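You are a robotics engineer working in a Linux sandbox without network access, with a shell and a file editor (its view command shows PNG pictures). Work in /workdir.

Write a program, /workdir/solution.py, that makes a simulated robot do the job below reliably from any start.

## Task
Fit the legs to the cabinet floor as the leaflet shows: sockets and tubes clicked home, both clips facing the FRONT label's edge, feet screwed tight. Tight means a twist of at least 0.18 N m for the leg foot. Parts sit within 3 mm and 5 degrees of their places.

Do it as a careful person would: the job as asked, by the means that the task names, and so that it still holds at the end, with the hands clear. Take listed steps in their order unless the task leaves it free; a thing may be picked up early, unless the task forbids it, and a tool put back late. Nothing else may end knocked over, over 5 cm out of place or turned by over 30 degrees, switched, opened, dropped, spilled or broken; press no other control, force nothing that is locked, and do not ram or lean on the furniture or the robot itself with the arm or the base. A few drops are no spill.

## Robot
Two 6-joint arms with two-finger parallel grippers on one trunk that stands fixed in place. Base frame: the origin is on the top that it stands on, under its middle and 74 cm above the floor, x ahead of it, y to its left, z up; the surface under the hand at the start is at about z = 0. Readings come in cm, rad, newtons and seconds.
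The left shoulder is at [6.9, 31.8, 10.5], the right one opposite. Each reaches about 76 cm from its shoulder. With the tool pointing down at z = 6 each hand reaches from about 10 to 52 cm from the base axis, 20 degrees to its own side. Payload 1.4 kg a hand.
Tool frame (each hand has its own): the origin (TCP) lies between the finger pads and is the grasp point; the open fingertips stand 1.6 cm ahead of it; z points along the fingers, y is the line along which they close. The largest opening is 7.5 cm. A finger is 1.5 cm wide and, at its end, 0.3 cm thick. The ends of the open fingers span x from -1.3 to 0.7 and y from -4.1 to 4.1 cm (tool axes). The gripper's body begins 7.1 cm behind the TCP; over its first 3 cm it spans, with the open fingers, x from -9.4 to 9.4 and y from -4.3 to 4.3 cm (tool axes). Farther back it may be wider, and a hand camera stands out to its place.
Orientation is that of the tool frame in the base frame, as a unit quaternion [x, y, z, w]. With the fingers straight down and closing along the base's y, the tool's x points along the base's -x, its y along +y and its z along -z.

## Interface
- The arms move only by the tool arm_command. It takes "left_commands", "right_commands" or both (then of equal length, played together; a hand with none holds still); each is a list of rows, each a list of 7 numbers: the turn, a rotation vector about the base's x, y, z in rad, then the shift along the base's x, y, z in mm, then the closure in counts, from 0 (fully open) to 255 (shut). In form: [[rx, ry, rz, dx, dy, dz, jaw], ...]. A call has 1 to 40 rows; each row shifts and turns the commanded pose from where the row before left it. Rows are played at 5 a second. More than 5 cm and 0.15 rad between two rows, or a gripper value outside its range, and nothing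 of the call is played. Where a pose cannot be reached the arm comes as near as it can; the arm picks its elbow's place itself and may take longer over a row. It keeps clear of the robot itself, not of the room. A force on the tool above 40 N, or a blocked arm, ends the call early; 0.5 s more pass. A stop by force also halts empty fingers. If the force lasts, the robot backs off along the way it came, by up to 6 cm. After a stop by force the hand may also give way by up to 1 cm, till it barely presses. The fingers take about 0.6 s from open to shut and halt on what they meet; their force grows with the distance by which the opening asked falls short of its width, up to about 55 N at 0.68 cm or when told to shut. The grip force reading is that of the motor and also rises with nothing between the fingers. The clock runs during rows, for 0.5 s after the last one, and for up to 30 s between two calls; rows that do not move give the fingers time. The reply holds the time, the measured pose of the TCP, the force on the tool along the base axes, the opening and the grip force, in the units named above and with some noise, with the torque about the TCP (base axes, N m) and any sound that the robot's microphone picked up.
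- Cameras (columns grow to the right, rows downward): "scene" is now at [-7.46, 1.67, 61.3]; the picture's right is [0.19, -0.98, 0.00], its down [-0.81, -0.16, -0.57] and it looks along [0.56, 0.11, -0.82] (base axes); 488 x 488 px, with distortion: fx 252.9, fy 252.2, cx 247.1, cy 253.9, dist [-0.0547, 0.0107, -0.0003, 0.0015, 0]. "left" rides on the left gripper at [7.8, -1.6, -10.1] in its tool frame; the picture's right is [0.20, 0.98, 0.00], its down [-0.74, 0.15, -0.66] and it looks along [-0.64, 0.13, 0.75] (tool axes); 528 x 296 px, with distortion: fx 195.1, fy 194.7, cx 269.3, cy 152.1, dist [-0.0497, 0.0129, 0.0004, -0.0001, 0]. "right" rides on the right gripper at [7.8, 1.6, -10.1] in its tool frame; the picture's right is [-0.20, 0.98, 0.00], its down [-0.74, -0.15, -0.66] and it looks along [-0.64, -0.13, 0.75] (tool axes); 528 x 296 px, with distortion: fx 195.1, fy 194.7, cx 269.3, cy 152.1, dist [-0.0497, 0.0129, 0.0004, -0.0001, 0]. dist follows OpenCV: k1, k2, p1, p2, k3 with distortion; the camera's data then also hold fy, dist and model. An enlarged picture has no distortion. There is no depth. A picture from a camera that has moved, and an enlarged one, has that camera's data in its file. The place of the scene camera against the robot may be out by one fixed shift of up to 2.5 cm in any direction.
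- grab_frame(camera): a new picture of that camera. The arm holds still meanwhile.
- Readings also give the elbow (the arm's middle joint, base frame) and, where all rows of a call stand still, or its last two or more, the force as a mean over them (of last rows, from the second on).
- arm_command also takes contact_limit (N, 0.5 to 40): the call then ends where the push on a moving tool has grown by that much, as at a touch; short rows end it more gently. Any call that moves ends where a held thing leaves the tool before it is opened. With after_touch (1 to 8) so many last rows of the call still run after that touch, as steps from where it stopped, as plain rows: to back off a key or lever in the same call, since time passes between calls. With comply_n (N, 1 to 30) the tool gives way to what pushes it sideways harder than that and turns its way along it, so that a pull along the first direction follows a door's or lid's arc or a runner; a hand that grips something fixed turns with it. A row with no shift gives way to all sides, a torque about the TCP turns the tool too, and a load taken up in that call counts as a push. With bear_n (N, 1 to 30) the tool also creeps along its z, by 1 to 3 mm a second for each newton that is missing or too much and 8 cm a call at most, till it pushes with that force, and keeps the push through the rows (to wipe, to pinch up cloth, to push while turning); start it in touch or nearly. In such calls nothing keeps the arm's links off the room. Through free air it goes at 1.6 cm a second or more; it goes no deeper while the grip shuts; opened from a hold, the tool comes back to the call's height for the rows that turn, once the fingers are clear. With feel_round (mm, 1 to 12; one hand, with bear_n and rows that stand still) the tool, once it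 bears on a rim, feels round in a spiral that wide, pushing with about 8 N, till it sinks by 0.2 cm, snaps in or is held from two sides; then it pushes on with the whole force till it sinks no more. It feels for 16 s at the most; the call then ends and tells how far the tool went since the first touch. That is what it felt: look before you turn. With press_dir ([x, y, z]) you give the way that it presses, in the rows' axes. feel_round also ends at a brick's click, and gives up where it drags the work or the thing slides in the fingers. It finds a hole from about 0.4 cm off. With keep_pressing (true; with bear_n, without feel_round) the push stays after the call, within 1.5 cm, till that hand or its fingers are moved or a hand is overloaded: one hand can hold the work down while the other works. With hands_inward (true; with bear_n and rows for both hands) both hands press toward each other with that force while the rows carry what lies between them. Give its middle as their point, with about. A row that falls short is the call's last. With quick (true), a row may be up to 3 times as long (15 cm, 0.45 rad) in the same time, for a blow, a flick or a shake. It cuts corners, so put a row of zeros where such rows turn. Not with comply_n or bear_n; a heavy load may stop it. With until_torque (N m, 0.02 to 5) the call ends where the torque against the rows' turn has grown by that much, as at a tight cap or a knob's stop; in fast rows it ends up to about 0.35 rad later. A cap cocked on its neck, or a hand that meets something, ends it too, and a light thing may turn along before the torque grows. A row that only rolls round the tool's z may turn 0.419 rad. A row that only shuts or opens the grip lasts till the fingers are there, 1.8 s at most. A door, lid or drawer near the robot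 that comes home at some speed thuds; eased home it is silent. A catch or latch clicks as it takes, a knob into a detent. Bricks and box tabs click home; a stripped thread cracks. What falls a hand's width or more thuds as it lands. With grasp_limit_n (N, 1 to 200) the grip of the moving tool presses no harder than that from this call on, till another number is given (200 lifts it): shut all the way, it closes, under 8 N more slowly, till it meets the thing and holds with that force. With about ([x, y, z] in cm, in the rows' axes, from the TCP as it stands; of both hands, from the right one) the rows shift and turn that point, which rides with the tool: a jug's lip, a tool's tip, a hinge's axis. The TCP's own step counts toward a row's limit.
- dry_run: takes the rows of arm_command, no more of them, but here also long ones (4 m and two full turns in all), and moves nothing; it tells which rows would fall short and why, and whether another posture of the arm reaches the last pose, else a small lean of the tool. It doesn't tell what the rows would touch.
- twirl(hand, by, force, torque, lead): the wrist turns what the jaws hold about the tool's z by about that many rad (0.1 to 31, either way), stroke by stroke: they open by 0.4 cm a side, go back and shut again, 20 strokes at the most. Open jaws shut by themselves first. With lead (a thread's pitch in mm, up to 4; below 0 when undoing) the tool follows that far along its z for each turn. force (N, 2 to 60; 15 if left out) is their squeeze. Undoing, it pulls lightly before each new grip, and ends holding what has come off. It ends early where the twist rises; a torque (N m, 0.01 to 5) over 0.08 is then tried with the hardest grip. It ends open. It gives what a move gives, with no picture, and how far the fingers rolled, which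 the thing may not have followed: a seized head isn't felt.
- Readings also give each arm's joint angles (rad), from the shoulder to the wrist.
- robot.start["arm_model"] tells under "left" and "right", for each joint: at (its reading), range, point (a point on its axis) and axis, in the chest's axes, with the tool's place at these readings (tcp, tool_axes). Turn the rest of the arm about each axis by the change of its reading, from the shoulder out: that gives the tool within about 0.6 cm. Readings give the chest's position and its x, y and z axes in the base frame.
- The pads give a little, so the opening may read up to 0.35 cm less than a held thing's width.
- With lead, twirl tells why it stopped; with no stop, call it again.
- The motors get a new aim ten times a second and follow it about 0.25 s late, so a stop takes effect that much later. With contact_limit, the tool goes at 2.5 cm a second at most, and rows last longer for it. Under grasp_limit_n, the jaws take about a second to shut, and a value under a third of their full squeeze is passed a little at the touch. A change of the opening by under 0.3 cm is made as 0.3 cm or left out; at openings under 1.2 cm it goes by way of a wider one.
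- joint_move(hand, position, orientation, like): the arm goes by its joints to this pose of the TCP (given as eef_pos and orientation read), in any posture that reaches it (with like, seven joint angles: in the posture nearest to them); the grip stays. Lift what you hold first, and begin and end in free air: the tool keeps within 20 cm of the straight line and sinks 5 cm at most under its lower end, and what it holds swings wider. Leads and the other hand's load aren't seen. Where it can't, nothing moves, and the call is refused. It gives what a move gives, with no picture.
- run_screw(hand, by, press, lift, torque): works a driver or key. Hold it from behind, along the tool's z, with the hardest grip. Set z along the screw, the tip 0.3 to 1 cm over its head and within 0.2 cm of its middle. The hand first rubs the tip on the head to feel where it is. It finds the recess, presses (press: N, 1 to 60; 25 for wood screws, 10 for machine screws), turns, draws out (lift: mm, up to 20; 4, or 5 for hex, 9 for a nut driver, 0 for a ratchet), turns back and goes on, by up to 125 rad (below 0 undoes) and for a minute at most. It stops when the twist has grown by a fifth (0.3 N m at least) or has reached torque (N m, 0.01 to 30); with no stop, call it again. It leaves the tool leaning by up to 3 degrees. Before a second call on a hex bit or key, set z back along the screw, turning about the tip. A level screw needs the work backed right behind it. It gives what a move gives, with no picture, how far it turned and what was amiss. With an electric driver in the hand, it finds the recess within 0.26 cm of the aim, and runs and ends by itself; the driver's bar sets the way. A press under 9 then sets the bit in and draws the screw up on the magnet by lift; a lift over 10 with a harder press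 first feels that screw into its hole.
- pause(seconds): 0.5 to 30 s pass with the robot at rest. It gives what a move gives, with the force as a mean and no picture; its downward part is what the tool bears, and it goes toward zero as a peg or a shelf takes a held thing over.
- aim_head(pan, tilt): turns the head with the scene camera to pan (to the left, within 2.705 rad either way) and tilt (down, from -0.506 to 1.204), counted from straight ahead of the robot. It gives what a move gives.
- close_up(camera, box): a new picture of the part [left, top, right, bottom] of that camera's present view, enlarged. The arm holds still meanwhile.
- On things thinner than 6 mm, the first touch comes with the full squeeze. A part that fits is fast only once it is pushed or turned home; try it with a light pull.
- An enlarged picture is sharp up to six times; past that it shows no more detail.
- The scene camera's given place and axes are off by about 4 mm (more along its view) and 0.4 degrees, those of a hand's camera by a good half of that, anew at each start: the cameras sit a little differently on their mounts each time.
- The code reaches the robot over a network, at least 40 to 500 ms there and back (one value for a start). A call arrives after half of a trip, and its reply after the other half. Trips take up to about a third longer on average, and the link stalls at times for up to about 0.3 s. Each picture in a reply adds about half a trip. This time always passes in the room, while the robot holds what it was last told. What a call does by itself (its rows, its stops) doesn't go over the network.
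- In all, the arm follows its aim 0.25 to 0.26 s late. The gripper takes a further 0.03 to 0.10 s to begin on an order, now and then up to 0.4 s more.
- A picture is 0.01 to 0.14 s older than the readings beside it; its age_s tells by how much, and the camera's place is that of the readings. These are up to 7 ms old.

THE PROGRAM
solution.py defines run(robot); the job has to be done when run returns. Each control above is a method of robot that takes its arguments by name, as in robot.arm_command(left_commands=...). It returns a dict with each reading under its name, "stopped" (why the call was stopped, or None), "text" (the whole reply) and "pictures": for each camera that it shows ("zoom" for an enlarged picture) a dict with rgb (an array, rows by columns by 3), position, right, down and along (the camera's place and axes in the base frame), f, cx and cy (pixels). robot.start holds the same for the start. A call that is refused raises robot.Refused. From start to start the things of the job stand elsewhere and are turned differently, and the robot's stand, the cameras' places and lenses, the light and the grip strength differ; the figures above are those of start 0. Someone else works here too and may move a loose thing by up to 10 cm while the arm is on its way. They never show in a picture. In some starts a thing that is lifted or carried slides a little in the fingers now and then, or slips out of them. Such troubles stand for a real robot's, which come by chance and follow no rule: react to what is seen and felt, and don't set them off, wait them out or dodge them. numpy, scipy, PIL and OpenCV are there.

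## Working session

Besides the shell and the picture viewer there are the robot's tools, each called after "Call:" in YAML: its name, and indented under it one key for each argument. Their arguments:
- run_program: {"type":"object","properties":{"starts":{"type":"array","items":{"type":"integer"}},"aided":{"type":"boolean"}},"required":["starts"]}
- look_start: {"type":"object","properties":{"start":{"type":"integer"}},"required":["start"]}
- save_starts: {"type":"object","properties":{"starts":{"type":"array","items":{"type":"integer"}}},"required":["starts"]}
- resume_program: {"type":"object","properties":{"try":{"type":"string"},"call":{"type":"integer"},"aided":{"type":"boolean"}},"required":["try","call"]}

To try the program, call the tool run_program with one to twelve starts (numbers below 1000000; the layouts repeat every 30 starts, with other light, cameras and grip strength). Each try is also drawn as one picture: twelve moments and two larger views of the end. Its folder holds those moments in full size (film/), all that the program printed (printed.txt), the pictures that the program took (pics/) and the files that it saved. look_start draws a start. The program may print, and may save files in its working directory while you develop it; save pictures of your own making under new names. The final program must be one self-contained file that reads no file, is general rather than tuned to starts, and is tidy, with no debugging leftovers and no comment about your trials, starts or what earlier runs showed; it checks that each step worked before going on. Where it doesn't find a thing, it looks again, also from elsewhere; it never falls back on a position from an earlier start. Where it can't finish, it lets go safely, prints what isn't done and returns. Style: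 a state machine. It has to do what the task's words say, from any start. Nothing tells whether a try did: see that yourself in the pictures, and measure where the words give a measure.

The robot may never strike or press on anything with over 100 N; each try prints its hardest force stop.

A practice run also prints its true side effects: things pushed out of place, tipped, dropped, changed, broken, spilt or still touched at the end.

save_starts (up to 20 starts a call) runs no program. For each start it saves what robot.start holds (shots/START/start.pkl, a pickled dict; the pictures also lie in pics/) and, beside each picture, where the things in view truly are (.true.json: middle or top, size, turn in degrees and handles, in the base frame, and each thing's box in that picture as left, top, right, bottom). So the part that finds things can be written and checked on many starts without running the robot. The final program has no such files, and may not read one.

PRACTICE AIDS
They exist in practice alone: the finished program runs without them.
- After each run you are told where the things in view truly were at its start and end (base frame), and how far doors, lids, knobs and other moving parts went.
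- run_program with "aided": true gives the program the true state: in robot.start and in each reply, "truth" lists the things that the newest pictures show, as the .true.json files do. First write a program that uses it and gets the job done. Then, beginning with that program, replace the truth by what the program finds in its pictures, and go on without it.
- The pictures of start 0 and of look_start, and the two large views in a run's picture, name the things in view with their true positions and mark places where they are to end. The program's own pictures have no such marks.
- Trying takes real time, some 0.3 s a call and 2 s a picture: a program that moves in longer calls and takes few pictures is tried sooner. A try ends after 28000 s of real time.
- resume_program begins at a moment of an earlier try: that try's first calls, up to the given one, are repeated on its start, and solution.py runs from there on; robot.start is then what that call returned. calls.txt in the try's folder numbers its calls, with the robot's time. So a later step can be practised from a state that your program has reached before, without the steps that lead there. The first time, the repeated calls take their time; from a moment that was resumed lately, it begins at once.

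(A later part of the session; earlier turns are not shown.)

```bash
cd /workdir && cat src/i_plan.py
```

```text
# ---------------------------------------------------------------- planning

POINTING_DOWN = np.diag([-1.0, 1, -1])
HOVER = 5.0
MARGINS = (0.0, -0.6, -1.2)
SPINS = np.radians(np.arange(0, 360, 15))
LEANS = np.radians([*range(-165, -50, 15), -52, -44, -36, -28, -20, -10, 0, 10, 20, 28, 36, 44, 52, *range(60, 181, 15)])
REGRIP_COST, SET_DOWN_COST, NO_WAY = 1.8, 3.0, 1e3
PRESS_FORCES = (20, 28, 35, 41, 45)
STAND_CHOICES = ((1, 10), (2, 10), (1, 80))


def tool_turn(heading, lean, roll=0.0):
    """The tool pointing down, but leaning toward a heading."""
    return turn_about(UP, heading) @ turn_about(LEFT, -np.asarray(lean)) @ turn_about(UP, roll) @ POINTING_DOWN


def finger_points():
    """Points on the outside of one finger, each with the room that it needs."""
    points = []
    for z in (1.55, 0.5, -0.7, -2.0, -3.3, -4.6, -6.0):
        back, thickness = max(-5.5, 0.85 * z - 1.85), min(2.7, 0.95 - 0.38 * z)
        for x in np.linspace(back, min(0.75, 2.1 - z), 2 + int(-back / 1.7)):
            points += [(x, y, z, 0.45 - 0.08 * z) for y in (0, thickness)]
    return np.array(points)


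FINGER_POINTS = finger_points()
PAD_POINTS = np.array([(x, y, z) for x, y, z in grid(np.arange(0.75, -6, -0.3), [-1, 1], np.arange(1.65, -4, -0.3))
                       if x > 0.85 * z - 2.0])
BODY_POINTS = np.vstack([grid(np.linspace(-9.4, 1, 5), np.linspace(-4.4, 4.4, 4), [-7.1], [1.1]),
                         grid([-9.4, -4.4, 1], [-4.4, 0, 4.4], [-10.1], [1.2]), grid([-4.4], [0], [-13, -17], [5.8]),
                         grid([1.5, 4.5], [0], [-12.0], [2.4]), grid([8.2], [-1.4, 1.4], [-10.5], [2.8])])


def opening_for(width, margin=0.0):
    return np.minimum(FULL_OPENING, width + 2.5 + 0.9 * margin)


def hand_points(openings):
    """For each opening, the points of the hand in the tool's frame, each with the room that it needs."""
    finger = FINGER_POINTS + np.multiply.outer(np.asarray(openings) / 2, [0, 1, 0, 0])[:, None]
    return np.concatenate([finger, finger * [1, -1, 1, 1], np.tile(BODY_POINTS, (len(finger), 1, 1))], 1)


class Take(NamedTuple):
    """How an arm takes a part: the tool's pose in the part's frame, the width held, and the opening to come with."""
    arm: Arm
    tool: Pose
    width: float
    opening: float


class Grasps:
    """All ways to hold a kind of part: the tool's poses in the part's frame.
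    Grasps of one family differ only by the part's symmetry."""

    def __init__(self, kind):
        rows = np.array([(spin, lean, *grip, number * len(LEANS) + index) for number, grip in enumerate(kind.grips)
                         for index, lean in enumerate(LEANS) for spin in ([np.pi / 2, -np.pi / 2] if grip.aside else SPINS)])
        spin, lean, height, width, cost, aside, ahead, family = rows.T
        tools = Pose(tool_turn(spin, lean), np.c_[aside, 0 * aside, height]) @ Pose(None, -np.outer(ahead, UP))
        free = np.ones(len(rows), bool)
        for spare in (0.5, 1.2, 2.5):
            points = hand_points(width + spare)
            gaps = kind.shape.gap(tools(points[..., :3]).reshape(-1, 3)).reshape(len(rows), -1)
            free &= (gaps - np.minimum(points[..., 3] - 0.3, np.where(points[..., 2] > -7.05, 0.15, 1))).min(1) > 0
        for k in np.nonzero(free)[0]:
            free[k] = kind.shape.gap(tools[k](PAD_POINTS * [1, width[k] / 2 + 0.3, 1])).min() > 0.28
        self.tools, self.widths = tools[free], width[free]
        self.costs = (cost + 0.4 * np.sin(lean / 2) ** 2)[free]
        self.families = np.unique(family[free], return_inverse=True)[1] if kind.round else np.arange(free.sum())

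    def take(self, arm, number, margin=0.0):
        return Take(arm, self.tools[number], self.widths[number], opening_for(self.widths[number], margin))

    def by_family(self, costs):
        best = np.full(self.families.max() + 1, NO_WAY)
        np.minimum.at(best, self.families, costs)
        return best


grasps_of = cache(Grasps)


class Surroundings:
    """What one arm has to keep clear of. A margin below 0 lets it work in cramped places."""

    def __init__(self, arm, bodies, floor=0.0, margin=0.0):
        self.arm, self.bodies, self.floor, self.margin = arm, list(bodies), floor, margin

    def gaps(self, points, needs):
        """The room that is left round each point, up to a few cm."""
        gaps = np.minimum(points[:, 2] - self.floor + 0.2, WORK_AREA[1, 0] - points[:, 0]) - needs
        low, high = points.min(0), points.max(0)
        for body in self.bodies:
            middle, reach = body.middle, body.shape.radius + 3 + max(0, self.margin)
            if np.linalg.norm(middle - np.clip(middle, low, high)) < reach + 6:
                away = points - middle
                near = np.nonzero(np.einsum("ni,ni->n", away, away) < (reach + needs) ** 2)[0]
                margin = -0.2 if body.shape in (BOARD, HOLDER) else self.margin
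                kept = np.maximum(needs[near] + margin, -0.3 if body.shape is LEAFLET else 0.1)
                gaps[near] = np.minimum(gaps[near], body.gap(points[near]) - kept)
        return gaps

    def clearance(self, q, openings, load=None):
        """The least room that is left round the arm, for each set of joint angles."""
        joints, _, tools = self.arm.kin.chain(q)
        base, shoulder, elbow, knuckle, wrist = (joints[:, k, None] for k in range(5))
        hand = hand_points(np.broadcast_to(openings, len(q)))
        if load is not None:
            hand = np.concatenate([hand, np.tile(load, (len(q), 1, 1))], 1)
        points, needs = tools(hand[..., :3]), hand[..., 3]
        root, upper = base * [1, 1, 0], unit(elbow - shoulder)
        along = np.clip(((points - shoulder) * upper).sum(-1, keepdims=True), 0, UPPER_ARM)
        own = np.minimum(np.linalg.norm(points - shoulder - along * upper, axis=-1) - 5.9 - min(self.margin, 0),
                         np.linalg.norm(points - root - UP * np.clip(points[..., 2:], 0, 11), axis=-1) - 5.2) - needs
        shares = np.linspace(0, 1, 5)[:, None]
        links = np.concatenate([shoulder + shares[2:] * (elbow - shoulder), elbow + shares[1:] * (knuckle - elbow), wrist], 1)
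        points, needs = np.concatenate([points, links], 1), np.c_[needs, np.full(links.shape[:2], 6.0)]
        gaps = self.gaps(points.reshape(-1, 3), needs.ravel()).reshape(needs.shape)
        reach_out = ((wrist - base)[:, 0, :2] * np.c_[np.cos(q[:, 0]), np.sin(q[:, 0])]).sum(1)
        return np.minimum(np.minimum(gaps.min(1), own.min(1) + 0.5), reach_out - 6.5)

    def visit_costs(self, tools, widths, rise=HOVER):
        """How awkward it is to come straight down to each of the tool poses and to leave again, with the fingers open."""
        costs = np.full(len(tools.p), NO_WAY)
        lean, slant = tilt_of(-tools.axis), np.abs(tools.R[:, 2, 1])
        at = np.nonzero((lean < 0.95) & (slant < 0.3))[0]
        levels = [self.arm.solve(tools.R[at], tools.p[at] + UP * height) for height in (0, rise / 2, rise)]
        room = np.min([level[1] for level in levels], 0)
        keep = room > 0.03
        at, room, angles = at[keep], room[keep], [level[0][keep] for level in levels]
        widths, clear = np.broadcast_to(widths, len(costs))[at], np.full(len(at), 9.0)
        for q in angles:
            free = clear >= 0
            if free.any():
                clear[free] = np.minimum(clear[free], self.clearance(q[free], opening_for(widths[free], self.margin)))
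        cost = (0.9 * lean[at] ** 2 + 0.8 * np.maximum(0, 1 - room / 0.15) ** 2 + 0.9 * np.maximum(0, 1 - clear / 1.2) ** 2
                + 2 * slant[at] + 0.04 * angles[0][:, 5] ** 2)
        costs[at] = np.where(clear >= 0, cost, NO_WAY)
        return costs + self.arm.misgivings(tools)

    def lifted(self, q, height):
        """Joint angles that hold the tool so much higher, leaning outward as far as that takes."""
        try:
            return self.arm.angles_for(self.arm.kin.forward(q).shifted(UP * height), 1.2) if height else q
        except Trouble:
            return q

    def route(self, goal, opening, load=None):
        """A quick way to the goal's joint angles that keeps well clear of everything."""
        start, heights = self.arm.angles, (0, 4, 9, 15)
        ups, downs = ([self.lifted(q, height) for height in heights] for q in (start, goal))
        tucked = [np.array([q[0], -0.1, 1.6, 1.3, 0, q[5]]) for q in (start, goal)]
        ways = [[start, up, down, goal] for up in ups for down in downs]
        ways += [[start, ups[k], *middle, downs[k], goal] for k in (0, 2) for middle in (tucked, tucked[:1], tucked[1:])]
        paths = [self.arm.rows_through(way) for way in ways]
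        samples = [np.vstack([path, (path + np.vstack([start, path[:-1]])) / 2]) for path in paths]
        least = min(0, *self.clearance(np.array([start, goal]), opening, load)) - 0.25
        best, best_cost = None, np.inf
        for path, sample in sorted(zip(paths, samples), key=lambda pair: len(pair[0])):
            if len(path) < best_cost:
                clear = self.clearance(sample, opening, load)
                cost = len(path) + 0.6 * (np.maximum(0, 2.5 - clear) ** 2).sum()
                if clear.min() > least and cost < best_cost:
                    best, best_cost = path, cost
        if best is None:
            raise Trouble(f"there is no free way for the {self.arm.side} arm")
        return best


def press_costs(arm, tools, spare=0.0):
    """How awkward it is to push down hard from each tool pose. The push must have a short lever on the weak wrist joints,
    and the aim that it takes must keep the hand off the arm's own base."""
    q = arm.solve(tools.R, tools.p)[0]
    joints, axes, _ = arm.kin.chain(q)
    levers = np.cross(axes, tools.p[:, None] - joints)[..., 2]
    strained = q - arm.offsets - levers * PRESS_FORCES[-1] / 100 / JOINT_STIFFNESS
    longest, clear = np.abs(levers[:, 3:]).max(1), Surroundings(arm, [], floor=-np.inf).clearance(strained, 4.0)
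    able = (longest < 10.5 + 25 * spare) & (-tools.axis[:, 2] > math.cos(0.53 + spare)) & (clear > 0.5 - 25 * spare)
    return np.where(able, 0.008 * longest ** 2, NO_WAY)


class Planner:
    """Chooses arms, grasps and places where a part can be set down and taken anew."""

    def __init__(self, world, arms):
        self.world, self.arms = world, arms

    def around(self, arm, without=None, extra=(), **options):
        other = next(other for other in self.arms.values() if other is not arm)
        parked = arm_base(other.kin, 3.0) + arm_links(other.kin, other.rest_angles, 4.3)
        parked.append(Body(PARKED_HAND, other.kin.forward(other.rest_angles)))
        plate = arm_base(arm.kin)[0]
        return Surroundings(arm, [*self.world.bodies(without), *extra, *parked, plate, *POLE, HEAD], **options)

    def take_costs(self, arm, part, without=None, margin=0.0):
        grasps, around = grasps_of(part.kind), self.around(arm, without or part, [part], margin=margin)
        return around.visit_costs(part.pose @ grasps.tools, grasps.widths) + grasps.costs

    def seat_costs(self, arm, seat, tools, widths, without=None):
        """The cost of putting a part into its seat for each of the tool's poses in the part's frame."""
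        kind, pose = seat.kind, self.world.board @ seat.pose
        tools = pose @ tools
        costs = self.around(arm, without).visit_costs(tools, widths, max(HOVER, kind.depth + 2))
        at = np.nonzero(costs < NO_WAY)[0]
        if len(at):
            q, shut = arm.solve(tools.R[at], tools.p[at])[0], np.broadcast_to(widths, len(costs))[at]
            costs[at] += NO_WAY * (self.around(arm, without, margin=MARGINS[-1]).clearance(q, shut) < 0)
            costs[at] += np.minimum(press_costs(arm, tools[at]), REGRIP_COST) * (kind in (SOCKET, TUBE))
        return costs

    def free_spots(self, part, size):
        """Places on the table or on the board with so much room round them, those between the arms first."""
        others = [body for body in self.world.bodies(part) if body.shape is not BOARD] + POLE
        others += [body for arm in self.arms.values() for body in arm_base(arm.kin)]
        spots = grid(np.arange(12, 50, 6.0), np.arange(-60, 61, 6.0), [0.0])
        on_board = self.world.board.inv()(spots)[:, :2]
        inset = (np.array([13, 20]) - np.abs(on_board)).min(1)
        off_holes = np.linalg.norm(on_board[:, None] - HOLES[:, :2], axis=2).min(1)
        spots[:, 2] = BOARD_TOP * (inset > 0)
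        free = ((inset > size + 1) & (off_holes > size + 3) | (inset < -size - 3)) & (np.abs(on_board[:, 1]) < 42)
        free &= np.linalg.norm(spots, axis=1) > 18
        free &= np.min([body.gap(spots + UP * height) for body in others for height in (0.5, 3)], 0) > size + 3
        return spots[free][np.argsort(np.linalg.norm(spots[free] - [26, 0, 0], axis=1))]

    def stands(self, part, posture, count):
        """Free places for the part in one posture."""
        if part.kind.has_yaw(posture):
            spots = self.free_spots(part, part.shape.radius)[:count]
            return [upright(spot, yaw) @ posture for spot in spots for yaw in np.arange(0, 6.2, np.pi / 6)]
        return [upright(spot) @ posture for spot in self.free_spots(part, 3.0)[:3 * count]]

    def family_costs(self, kind, costs_of):
        return np.concatenate([grasps_of(kind).by_family(costs_of(arm)) for arm in self.arms.values()])

    def direct_costs(self, seat, without=None):
        grasps = grasps_of(seat.kind)
        return self.family_costs(seat.kind, lambda arm: self.seat_costs(arm, seat, grasps.tools, grasps.widths, without))

    def stand_values(self, part, seat, postures, count, margin=0.0):
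        """Stands for the part, the cost of each grasp family there, and the cost of all that is left to do from there."""
        stands = [pose for posture in part.kind.postures[:postures] for pose in self.stands(part, posture, count)]
        costs = np.array([self.family_costs(part.kind, lambda arm: self.take_costs(arm, Part(part.kind, pose), part, margin))
                          for pose in stands]).reshape(len(stands), -1)
        onward = self.direct_costs(seat, part)
        for _ in range(3):
            values = SET_DOWN_COST + (costs + onward).min(1, initial=NO_WAY)
            onward = np.minimum(onward, (costs + values[:, None]).min(0, initial=NO_WAY))
        return stands, costs, values

    def choose_part(self, seat):
        """The part for this seat, so that as many parts as can be go straight into their seats."""
        kind = seat.kind
        parts = [part for part in self.world.parts if part.kind is kind]
        seats = [seat] + [s for s in self.world.seats if s.kind is kind and s.state == "empty" and s is not seat]
        take = np.array([self.family_costs(kind, lambda arm: self.take_costs(arm, part)) for part in parts])
        put = np.array([self.direct_costs(s) for s in seats])
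        costs = np.minimum((take[:, None] + put).min(2), SET_DOWN_COST + 2 + np.minimum(take.min(1), 2)[:, None])
        costs[:, 0] += take.min(1) * (take.min(1) >= NO_WAY) - 10
        rows, columns = linear_sum_assignment(costs)
        return parts[rows[columns == 0][0]] if 0 in columns else parts[0]

    def plan_pick(self, part, seat, aside=False):
        """How to take the part for a seat, and where to set it down first, if that is needed or asked for; or None."""
        return next(filter(None, (self.plan_pick_with(margin, part, seat, aside) for margin in MARGINS)), None)

    def plan_pick_with(self, margin, part, seat, aside):
        grasps = grasps_of(part.kind)
        take = {arm: self.take_costs(arm, part, margin=margin) for arm in self.arms.values()}
        first = self.family_costs(part.kind, take.get)
        total, stand = first + self.direct_costs(seat, part) + NO_WAY * aside, None
        for choice in STAND_CHOICES:
            good_enough = SET_DOWN_COST + 1.5 + first.min() if choice is STAND_CHOICES[0] else NO_WAY
            if first.min() < NO_WAY and total.min() > good_enough:
                stands, costs, values = self.stand_values(part, seat, *choice, margin)
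                by_way = first + costs + values[:, None]
                if by_way.min(initial=NO_WAY) < total.min():
                    best = np.argmin(by_way.min(1))
                    total, stand = by_way[best], stands[best]
        if total.min() >= NO_WAY:
            return None
        number, family = divmod(np.argmin(total), len(total) // 2)
        arm = list(self.arms.values())[number]
        return grasps.take(arm, np.argmin(take[arm] + NO_WAY * (grasps.families != family)), margin), stand

    def plan_clearing(self, blocked):
        """A part that lies in the way of another, its seat, and the plan to set it aside; or None."""
        neighbours = [part for part in self.world.parts if part is not blocked and blocked.gap(part.corners).min() < 6]
        for part in sorted(neighbours, key=lambda part: blocked.gap(part.corners).min()):
            seat = next(seat for seat in self.world.seats if seat.kind is part.kind and seat.state == "empty")
            plan = self.plan_pick(part, seat, aside=True)
            if plan:
                return part, seat, plan
        return None

    def plan_shift(self, part):
        """For a part that no chain of proper grasps brings to its seat: how to take it, if need be with the fingers
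        round it any way, and the tool's pose to let it go in a free place, as upright as can be."""
        grasps = grasps_of(part.kind)
        heading, lean, roll, rise = grid(SPINS, np.radians([0, 15, 28, 38, 46, 52]), SPINS[::2], [0, 0.6, 1.2, 1.8]).T
        any_way = part.pose.inv() @ Pose(tool_turn(heading, lean, roll), part.corners.mean(0) + np.outer(rise, UP))
        tools = Pose(np.concatenate([grasps.tools.R, any_way.R]), np.concatenate([grasps.tools.p, any_way.p]))
        widths = np.r_[grasps.widths, np.full(len(rise), FULL_OPENING)]
        unfit = np.r_[grasps.costs, 3 + rise] + 3 * np.abs(tools.R[:, 2, 1]) + 6 * np.maximum(tilt_of(-tools.axis) - 0.7, 0)
        for margin in MARGINS:
            costs = {arm: self.around(arm, part, [part], margin=margin).visit_costs(part.pose @ tools, widths) + unfit
                     for arm in self.arms.values()}
            arm = min(costs, key=lambda arm: costs[arm].min())
            best = np.argmin(costs[arm])
            goal = self.plan_release(arm, part, tools[best].inv(), widths[best]) if costs[arm][best] < NO_WAY else None
            if goal:
                return Take(arm, tools[best], widths[best], opening_for(widths[best], margin)), goal
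        raise Trouble(f"no hand can take the {part.kind.name} at {part.middle.round(1)}")

    def plan_release(self, arm, part, hold, width):
        turns = tool_turn(*grid(SPINS, np.radians(np.arange(0, 53, 4)), [0, np.pi]).T)
        held, options = Pose(turns) @ hold, []
        under = np.c_[held(part.shape.middle[None])[:, 0, :2], held(part.shape.corners)[..., 2].min(1) - 0.2]
        for spot in self.free_spots(part, 6.0)[:24]:
            tools = Pose(turns, spot - under)
            costs = self.around(arm, part).visit_costs(tools, width) + 6 * np.maximum(tilt_of(held.axis) - 0.15, 0)
            options.append((costs.min() + 0.25 * spot[2], tools[np.argmin(costs)]))
        cost, tool = min(options, key=lambda option: option[0], default=(NO_WAY, None))
        return tool if cost < NO_WAY else None

    def plan_put(self, arm, part, hold, width, seat=None, stand=None):
        """The best pose of the tool to put the held part into its seat or on the stand, or None."""
        tools = upright(np.zeros(3), SPINS if part.kind.round else np.zeros(1)) @ hold.inv()
        if seat:
            pose, costs = self.world.board @ seat.pose, self.seat_costs(arm, seat, tools, width)
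        else:
            by_margin = [self.around(arm, margin=margin).visit_costs(stand @ tools, width) - 2 * margin for margin in MARGINS]
            pose, costs = stand, np.min(by_margin, 0)
        tools = pose @ tools
        costs += 0.05 * np.abs(arm.solve(tools.R, tools.p)[0][:, 5] - arm.angles[5])
        return tools[np.argmin(costs)] if costs.min() < NO_WAY else None

    def plan_set_down(self, arm, part, hold, width, seat):
        """The tool's pose and the stand, to set a held part down where the rest is easiest; or two Nones."""
        for choice in STAND_CHOICES:
            stands, _, values = self.stand_values(part, seat, *choice)
            for k in np.argsort(values):
                tool = self.plan_put(arm, part, hold, width, stand=stands[k]) if values[k] < NO_WAY else None
                if tool:
                    return tool, stands[k]
        return None, None

    def plan_regrip(self, seat, pose):
        """How to take a part anew where it sits, to push or turn it home."""
        grasps, options = grasps_of(seat.kind), []
        for arm in self.arms.values():
            costs = self.take_costs(arm, Part(seat.kind, pose), seat) + self.seat_costs(arm, seat, grasps.tools, grasps.widths, seat)
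            if seat.kind is not CLIP:
                costs += NO_WAY * (press_costs(arm, pose @ grasps.tools) >= NO_WAY)
            options.append((costs.min(), arm, np.argmin(costs)))
        cost, arm, number = min(options, key=lambda option: option[0])
        if cost >= NO_WAY:
            raise Trouble(f"no hand can get at {seat}")
        return grasps.take(arm, number)

    def plan_strokes(self, seat):
        """The arm and the lean of its tool, and the headings between which it can turn a foot farthest."""
        grip, options, step = FOOT.grips[0], [], math.radians(6)
        headings, centre = np.arange(0, 6.2, step), (self.world.board @ seat.home)(UP * (grip.height + FOOT.loose / 2))
        for arm in self.arms.values():
            around = self.around(arm, seat)
            for lean in np.radians([0, 6, 12, 18, 24, 30]):
                tools = Pose(tool_turn(headings, lean), centre)
                free = (around.visit_costs(tools, grip.width, 1.0) < NO_WAY) & (arm.solve(tools.R, tools.p)[1] > 0.06)
                runs = [np.argmin(np.append(np.roll(free, -k), False)) for k in range(len(free))]
                sweep = min(max(runs) - 1, 42) * step
                merit = sweep * (1 - lean) * 0.7 ** arm.misgivings(tools).max()
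                options.append((merit, arm, lean, headings[np.argmax(runs)], sweep))
        _, arm, lean, first, sweep = max(options, key=lambda option: option[0])
        if sweep < 0.3:
            raise Trouble(f"no hand can turn {seat}")
        return arm, lean, first + sweep, first

    def calibration_tour(self, arm, around, count=6):
        """Postures, as unlike as can be, in which the hand's camera sees most of the board."""
        q, cameras = outlooks(arm)
        seen = in_sight(cameras, self.world.board(grid([-11, -4, 4, 11], np.linspace(-18, 18, 6), [0])), 45).mean(1)
        q = q[seen > min(0.7, 0.8 * seen.max())]
        q = q[around.clearance(q, FULL_OPENING) > 0.5]
        if len(q) < count:
            raise Trouble(f"the {arm.side} hand cannot look at the cabinet floor")
        scaled, chosen = q * [2, 2, 2, 1, 1, 0.6], [np.argmin(np.abs(q - np.median(q, 0)).sum(1))]
        while len(chosen) < count:
            chosen.append(np.argmax(np.linalg.norm(scaled[:, None] - scaled[chosen], axis=2).min(1)))
        return q[chosen[:1] + sorted(chosen[1:], key=lambda k: q[k, 5])]

    def next_outlook(self, unseen, busy_arm):
        """The arm and the posture from which a hand's camera sees most of what has not been seen."""
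        options = []
        for arm in self.arms.values():
            q, cameras = outlooks(arm)
            gains = in_sight(cameras, unseen.spots, 36) @ unseen.weights * (1.0 if arm is busy_arm else 0.8)
            best = np.argsort(-gains)[:150]
            for k in best[self.around(arm, floor=10.0).clearance(q[best], FULL_OPENING) > 0.5][:40]:
                screens = arm_base(arm.kin) + arm_links(arm.kin, q[k])[:1]
                options.append((unseen.weights @ unseen.seen_from(cameras.p[k], screens, cameras[k]) * (1.0 if arm is busy_arm else 0.8), arm, q[k]))
        if not options:
            raise Trouble("no hand can look further")
        return max(options, key=lambda option: option[0])[1:]


class Unseen:
    """Spots on the table, each weighted by how likely it is that a part there has been overlooked."""

    def __init__(self, world):
        self.world = world
        spots = grid(np.arange(-2, 64, 4.0), world.board.p[1] + np.arange(-60, 56, 4.0), [3.0])
        self.spots = spots[Body(LEAFLET, world.leaflet).gap(spots) > 1]
        self.weights = np.ones(len(self.spots))

    def seen_from(self, eye, screens, camera=None):
        """Which spots, with the room for a part round them, are in full view."""
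        around = (self.spots[:, None] + grid([-2, 2], [-2, 2], [0])).reshape(-1, 3)
        seen = unhidden(eye, around, self.world.bodies() + list(screens)).reshape(-1, 4).all(1)
        return seen & in_sight(camera, self.spots, 36) if camera else seen

    def strike(self, eye, screens, camera=None):
        self.weights[self.seen_from(eye, screens, camera)] *= 0.04
        if camera:
            self.weights[in_sight(camera, self.spots, 36)] *= 0.6
        for body in screens + self.world.bodies():
            self.weights[body.gap(self.spots) < 0.5] = 0


def outlooks(arm):
    """Joint angles from which the hand's camera looks down on the table, and the camera's poses there."""
    heading, radius, height, lean, roll = grid(np.arange(-1.8, 1.81, 0.2), [15, 21, 27, 33, 39], [17, 23], [-0.3, 0, 0.3, 0.6],
                                               np.arange(-1.8, 1.81, 0.6)).T
    tools = Pose(tool_turn(heading, lean, roll), np.c_[radius * np.cos(heading), radius * np.sin(heading), height] + arm.kin.base * [1, 1, 0])
    q, room = arm.solve(tools.R, tools.p)
    return q[room > 0.12], tools[room > 0.12] @ arm.mount


def in_sight(cameras, points, farthest):
    """For each camera pose, which of the points lie well inside its picture and beside the fingers."""
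    x, y, z = np.moveaxis(cameras.inv()(points), -1, 0)
    return (np.abs(x) < 1.1 * z) & (np.abs(y) < 0.65 * z) & ((y < 0.1 * z) | (np.abs(x) > 0.7 * z)) & (z < farthest)
```

```bash
cd /workdir && sed -n 1,290p src/k_job.py
```

```text
# ---------------------------------------------------------------- the job

MOST_SETBACKS, MOST_STEPS, MOST_CARRIES, MOST_STROKES = 25, 400, 4, 24
THREAD_LEAD = 0.3 / (2 * np.pi)
RISING_TWIST, LEAST_TWIST, TIGHT_TWIST = 0.28, 0.52, 0.95
CLIP_TOLERANCE = math.radians(3)


class Job:
    """A state machine. Each state is a method that does one step, checks it, and returns the next state."""

    def __init__(self, robot):
        self.link, self.world = Link(robot), World()
        self.arms = {side: Arm(self.link, side) for side in HANDS}
        self.eyes = Eyes(self.link, self.arms, self.world)
        self.planner = Planner(self.world, self.arms)
        self.calibration = self.calibrated = self.wides = self.tiles = self.robot_in_survey = self.unseen = None
        self.arm = self.seat = self.part = self.take = self.stand = self.hold = self.origin = self.goal = None
        self.setbacks = self.searches = self.carries = 0

    def run(self, state):
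        for _ in range(MOST_STEPS):
            try:
                state = state()
            except Trouble as trouble:
                state = self.retry(trouble, self.recover)
            if state is None:
                return
        self.give_up()

    def retry(self, reason, state=None):
        """Notes a setback and the pose that it came in, and returns the state to go on with."""
        print(f"Setback: {reason}")
        self.setbacks += 1
        if self.arm:
            self.arm.mishaps.append(self.arm.pose)
        return self.give_up if self.setbacks >= MOST_SETBACKS else state or self.choose

    # ---- moves that several states use

    def around(self, arm):
        if self.calibrated:
            return self.planner.around(arm)
        return self.planner.around(arm, floor=10.0, margin=3.0)

    def load(self):
        """Points on the held part, in the tool's frame, with the room that they need."""
        if self.hold is None:
            return None
        points = self.hold(self.part.shape.corners[::3])
        return np.c_[points, np.full(len(points), 0.5)]

    def park(self, arm):
        if not arm.is_near(arm.rest_angles) and not arm.is_near(STOWED_ANGLES):
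            arm.follow(self.around(arm).route(arm.rest_angles, arm.width, self.load() if arm is self.arm else None))

    def stow(self, arm):
        """Folds an arm back, out of the head's sight."""
        if arm.is_near(STOWED_ANGLES):
            return
        if self.world.board:
            self.park(arm)
        else:
            arm.follow(arm.rows_through([arm.angles, Surroundings(arm, []).lifted(arm.angles, 10)]))
        arm.swing(RAISED_ANGLES, STOWED_ANGLES)

    def travel(self, arm, q, opening=None):
        for other in self.arms.values():
            if other is not arm:
                self.park(other)
        self.arm = arm
        if arm.is_near(STOWED_ANGLES):
            arm.swing(RAISED_ANGLES)
        arm.follow(self.around(arm).route(q, opening or arm.width, self.load()), opening)

    def let_go(self, rise=HOVER):
        """Opens the hand and draws it straight up."""
        arm = self.arm
        arm.set_opening(opening_for(arm.width), rows=3)
        self.hold = None
        arm.go_straight(arm.pose.shifted(UP * rise))

    def put_down(self, tool):
        """Lowers the held part, near this pose of the tool, till it bears on something, and lets go."""
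        arm = self.arm
        arm.go_straight(tool.shifted(UP * 0.8), step=1.2)
        for height in np.arange(0.4, -1.3, -0.3):
            arm.step_to(tool.shifted(UP * height))
            if height < 0.2 and self.height_over(tool) > height + 0.25:
                break
        arm.exert(arm.angles, 0.0)
        self.let_go()

    def come_down(self, tool, within):
        """Brings the open hand over this pose, and then straight down to it."""
        arm = self.arm
        arm.go_straight(tool.shifted(UP * (HOVER - 0.8)), tool.shifted(UP * 0.6), step=1.6)
        arm.settle(tool.shifted(UP * 0.4), 2 * within, tries=2)
        if arm.settle(tool, within, tries=3) > 0.6:
            raise Trouble(f"the {arm.side} hand did not get down to the {self.seat.kind.name}")

    def close_on(self, pose):
        """Comes down on the part at this pose and grips it."""
        self.come_down(pose @ self.take.tool, 0.18)
        self.arm.grip(self.take.width)
        self.hold = self.take.tool.inv()

    def sight_site(self, point, without=None):
        """Where the hand sees the board against where it is thought to be; None if it has moved, and is known anew."""
        held = [Body(self.part.shape, self.arm.pose @ self.hold)] if self.hold else []
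        site = self.eyes.site(self.arm, point, held, without)
        if site is None:
            raise Trouble(f"the {self.arm.side} hand does not see the board where it was")
        if np.linalg.norm(site(point) - point) < 1.8:
            return site
        seen = site @ self.world.board
        self.world.board = upright([*seen.p[:2], BOARD_TOP], seen.yaw)
        return None

    def tool_at(self, target):
        """The tool's pose that has the held part at the target; a round part is not turned about its axis."""
        part = self.arm.pose @ self.hold
        if self.part.kind.round:
            target = Pose(turn_between(part.axis, target.axis) @ part.R, target.p)
        return target @ self.hold.inv()

    def height_over(self, tool):
        return (self.arm.pose.p - tool.p)[2]

    # ---- states: finding out where things are

    def find_board(self):
        wides = []
        for y in (self.world.board.p[1] if self.world.board else 0, 40, -40):
            wides.append(self.eyes.face(np.array([30, y, 0])))
            guess = guess_board(map_of(wides, BOARD_TOP))
            if guess:
                return guess
        raise Trouble("the cabinet floor is not in sight")

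    def refit_board(self, guess):
        view = self.eyes.zoom("scene", guess.p, 25)
        screens = self.eyes.robot_bodies()
        fit = Fit([view], [body.moved(guess @ self.world.board.inv()) for body in self.world.assembly()], guess, flat_slack(2, 0.05), screens)
        if fit.search(25).match < 0.55:
            raise Trouble("the cabinet floor cannot be made out")
        self.world.board = fit.motion @ guess

    def survey(self):
        for arm in self.arms.values():
            self.stow(arm)
        guess = self.find_board()
        if self.calibrated:
            self.refit_board(guess)
        else:
            self.calibration = Calibration(self.eyes, guess)
            self.calibration.solve()
            self.calibration.add("scene", self.eyes.wide["scene"])
            if not self.calibration.add("scene", self.eyes.zoom("scene", guess.p, 25)):
                raise Trouble("the cabinet floor cannot be made out")
        self.wides, self.tiles = [], []
        for y in guess.p[1] + np.array([42, 12, -18, -48]):
            self.wides.append(self.eyes.face(np.array([28, y, 0])))
            self.tiles += [(spot, self.eyes.zoom("scene", spot, 25)) for spot in grid([15, 48], [y], [2])]
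        self.robot_in_survey = self.eyes.robot_bodies()
        return self.take_stock if self.calibrated else self.calibrate

    def locate_leaflet(self):
        """Finds the leaflet; where none is seen, the room behind the board is kept clear all the same."""
        board = self.world.board
        found = (find_leaflet(self.eyes.placed("scene", self.wides[k]), board) for k in (1, 2))
        self.world.leaflet = next(filter(None, found), upright([board.p[0] + 16, board.p[1], 0]))

    def calibrate(self):
        for view in self.wides:
            self.calibration.add("scene", view, self.robot_in_survey)
        self.world.board = self.calibration.board
        self.locate_leaflet()
        for arm in self.arms.values():
            sightings = 0
            for q in self.planner.calibration_tour(arm, self.around(arm)):
                self.travel(arm, q, FULL_OPENING)
                sightings += self.calibration.add(arm.side, self.eyes.look(arm.side), [self.eyes.fingers(arm, 0.4)])
                self.world.board = self.calibration.board
            if sightings < 4:
                raise Trouble(f"the {arm.side} hand saw the cabinet floor only {sightings} times")
        self.calibrated = True
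        return self.take_stock

    def take_stock(self):
        world, robot = self.world, self.robot_in_survey
        self.locate_leaflet()
        world.holder = find_holder([self.eyes.placed("scene", view) for view in self.wides])
        tiles = [(spot, self.eyes.placed("scene", view)) for spot, view in self.tiles]
        world.parts = find_parts(tiles, world, world.assembly() + world.furniture() + robot)
        self.unseen = Unseen(world)
        self.unseen.strike(self.wides[1].pose.p, robot)
        self.searches = 0
        return self.choose

    def search(self):
        """Looks with a hand's camera where missing parts may be."""
        self.searches += 1
        arm, q = self.planner.next_outlook(self.unseen, self.arm)
        self.travel(arm, q, FULL_OPENING)
        camera = self.eyes.placed(arm.side, self.eyes.wide[arm.side]).pose
        found = self.eyes.parts(arm, self.world.missing(self.world.parts), camera.p + 32 * camera.axis)
        self.world.parts = merged(self.world, self.world.parts + found)
        self.unseen.strike(camera.p, self.eyes.robot_bodies(), camera)
        return self.choose

    def choose(self):
        world = self.world
        self.seat = seat = next((seat for seat in world.seats if seat.state != "fast"), None)
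        if seat is None:
            return self.inspect
        if seat.state == "loose":
            return self.screw if seat.kind is FOOT else self.regrip
        at_hand = [part for part in world.parts if part.kind is seat.kind]
        if world.missing(world.parts) and self.searches < (4 if at_hand else 14):
            return self.search
        if not at_hand:
            raise Trouble(f"no {seat.kind.name} is in sight")
        if self.part not in at_hand:
            self.part = self.planner.choose_part(seat)
        plan = self.planner.plan_pick(self.part, seat)
        if plan is None:
            clearing = self.planner.plan_clearing(self.part)
            if clearing is None:
                return self.shift
            self.part, self.seat, plan = clearing
        self.take, self.stand = plan
        return self.pick

    # ---- states: handling a part

    def approach(self):
        """Goes over the part and looks at it. Returns where it is seen; None if it has moved, and is known anew."""
        arm, part = self.take.arm, self.part
        self.travel(arm, arm.angles_for((part.pose @ self.take.tool).shifted(UP * HOVER)), self.take.opening)
        seen, match = self.eyes.part(arm, part)
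        if match < 0.62:
            for other in self.eyes.parts(arm, [part.kind], part.middle, without=part):
                pose, other_match = self.eyes.part(arm, other, without=part)
                if other_match > match + 0.04:
                    seen, match = pose, other_match
        if match < 0.45:
            self.world.parts.remove(part)
            raise Trouble(f"the {part.kind.name} is no longer at {part.middle.round(1)}")
        change = seen @ part.pose.inv()
        if np.linalg.norm(change(part.middle) - part.middle) < 1.6 and np.linalg.norm(rotvec(change.R)) < 0.25:
            return seen
        part.pose = seen
        return None

    def lift_part(self):
        self.world.parts.remove(self.part)
        self.origin, self.carries = self.arm.pose, 0
        self.arm.go_straight(self.origin.shifted(UP * HOVER))

    def pick(self):
        seen = self.approach()
        if seen is None:
            return self.choose
        self.close_on(seen)
        self.lift_part()
        return self.carry

    def shift(self):
        """Moves a part that lies awkwardly to a free place, and lets it fall into a better posture there."""
        self.take, goal = self.planner.plan_shift(self.part)
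        arm, seen = self.take.arm, self.approach()
        if seen is None:
            return self.choose
        self.come_down(seen @ self.take.tool, 0.3)
        arm.set_opening(0, grasp_limit_n=30)
        if arm.width < 1.0:
            raise Trouble(f"the {arm.side} hand closed beside the {self.part.kind.name}")
        self.take, self.hold, self.stand = self.take._replace(width=arm.width), self.take.tool.inv(), None
        self.lift_part()
        self.travel(arm, arm.angles_for(goal.shifted(UP * 3.0)))
        self.put_down(goal)
        return self.survey

    def carry(self):
        """Takes the held part over its seat, or over a stand where it can be taken anew."""
        arm, part, width = self.arm, self.part, self.take.width
        self.carries += 1
        if self.carries > MOST_CARRIES:
```

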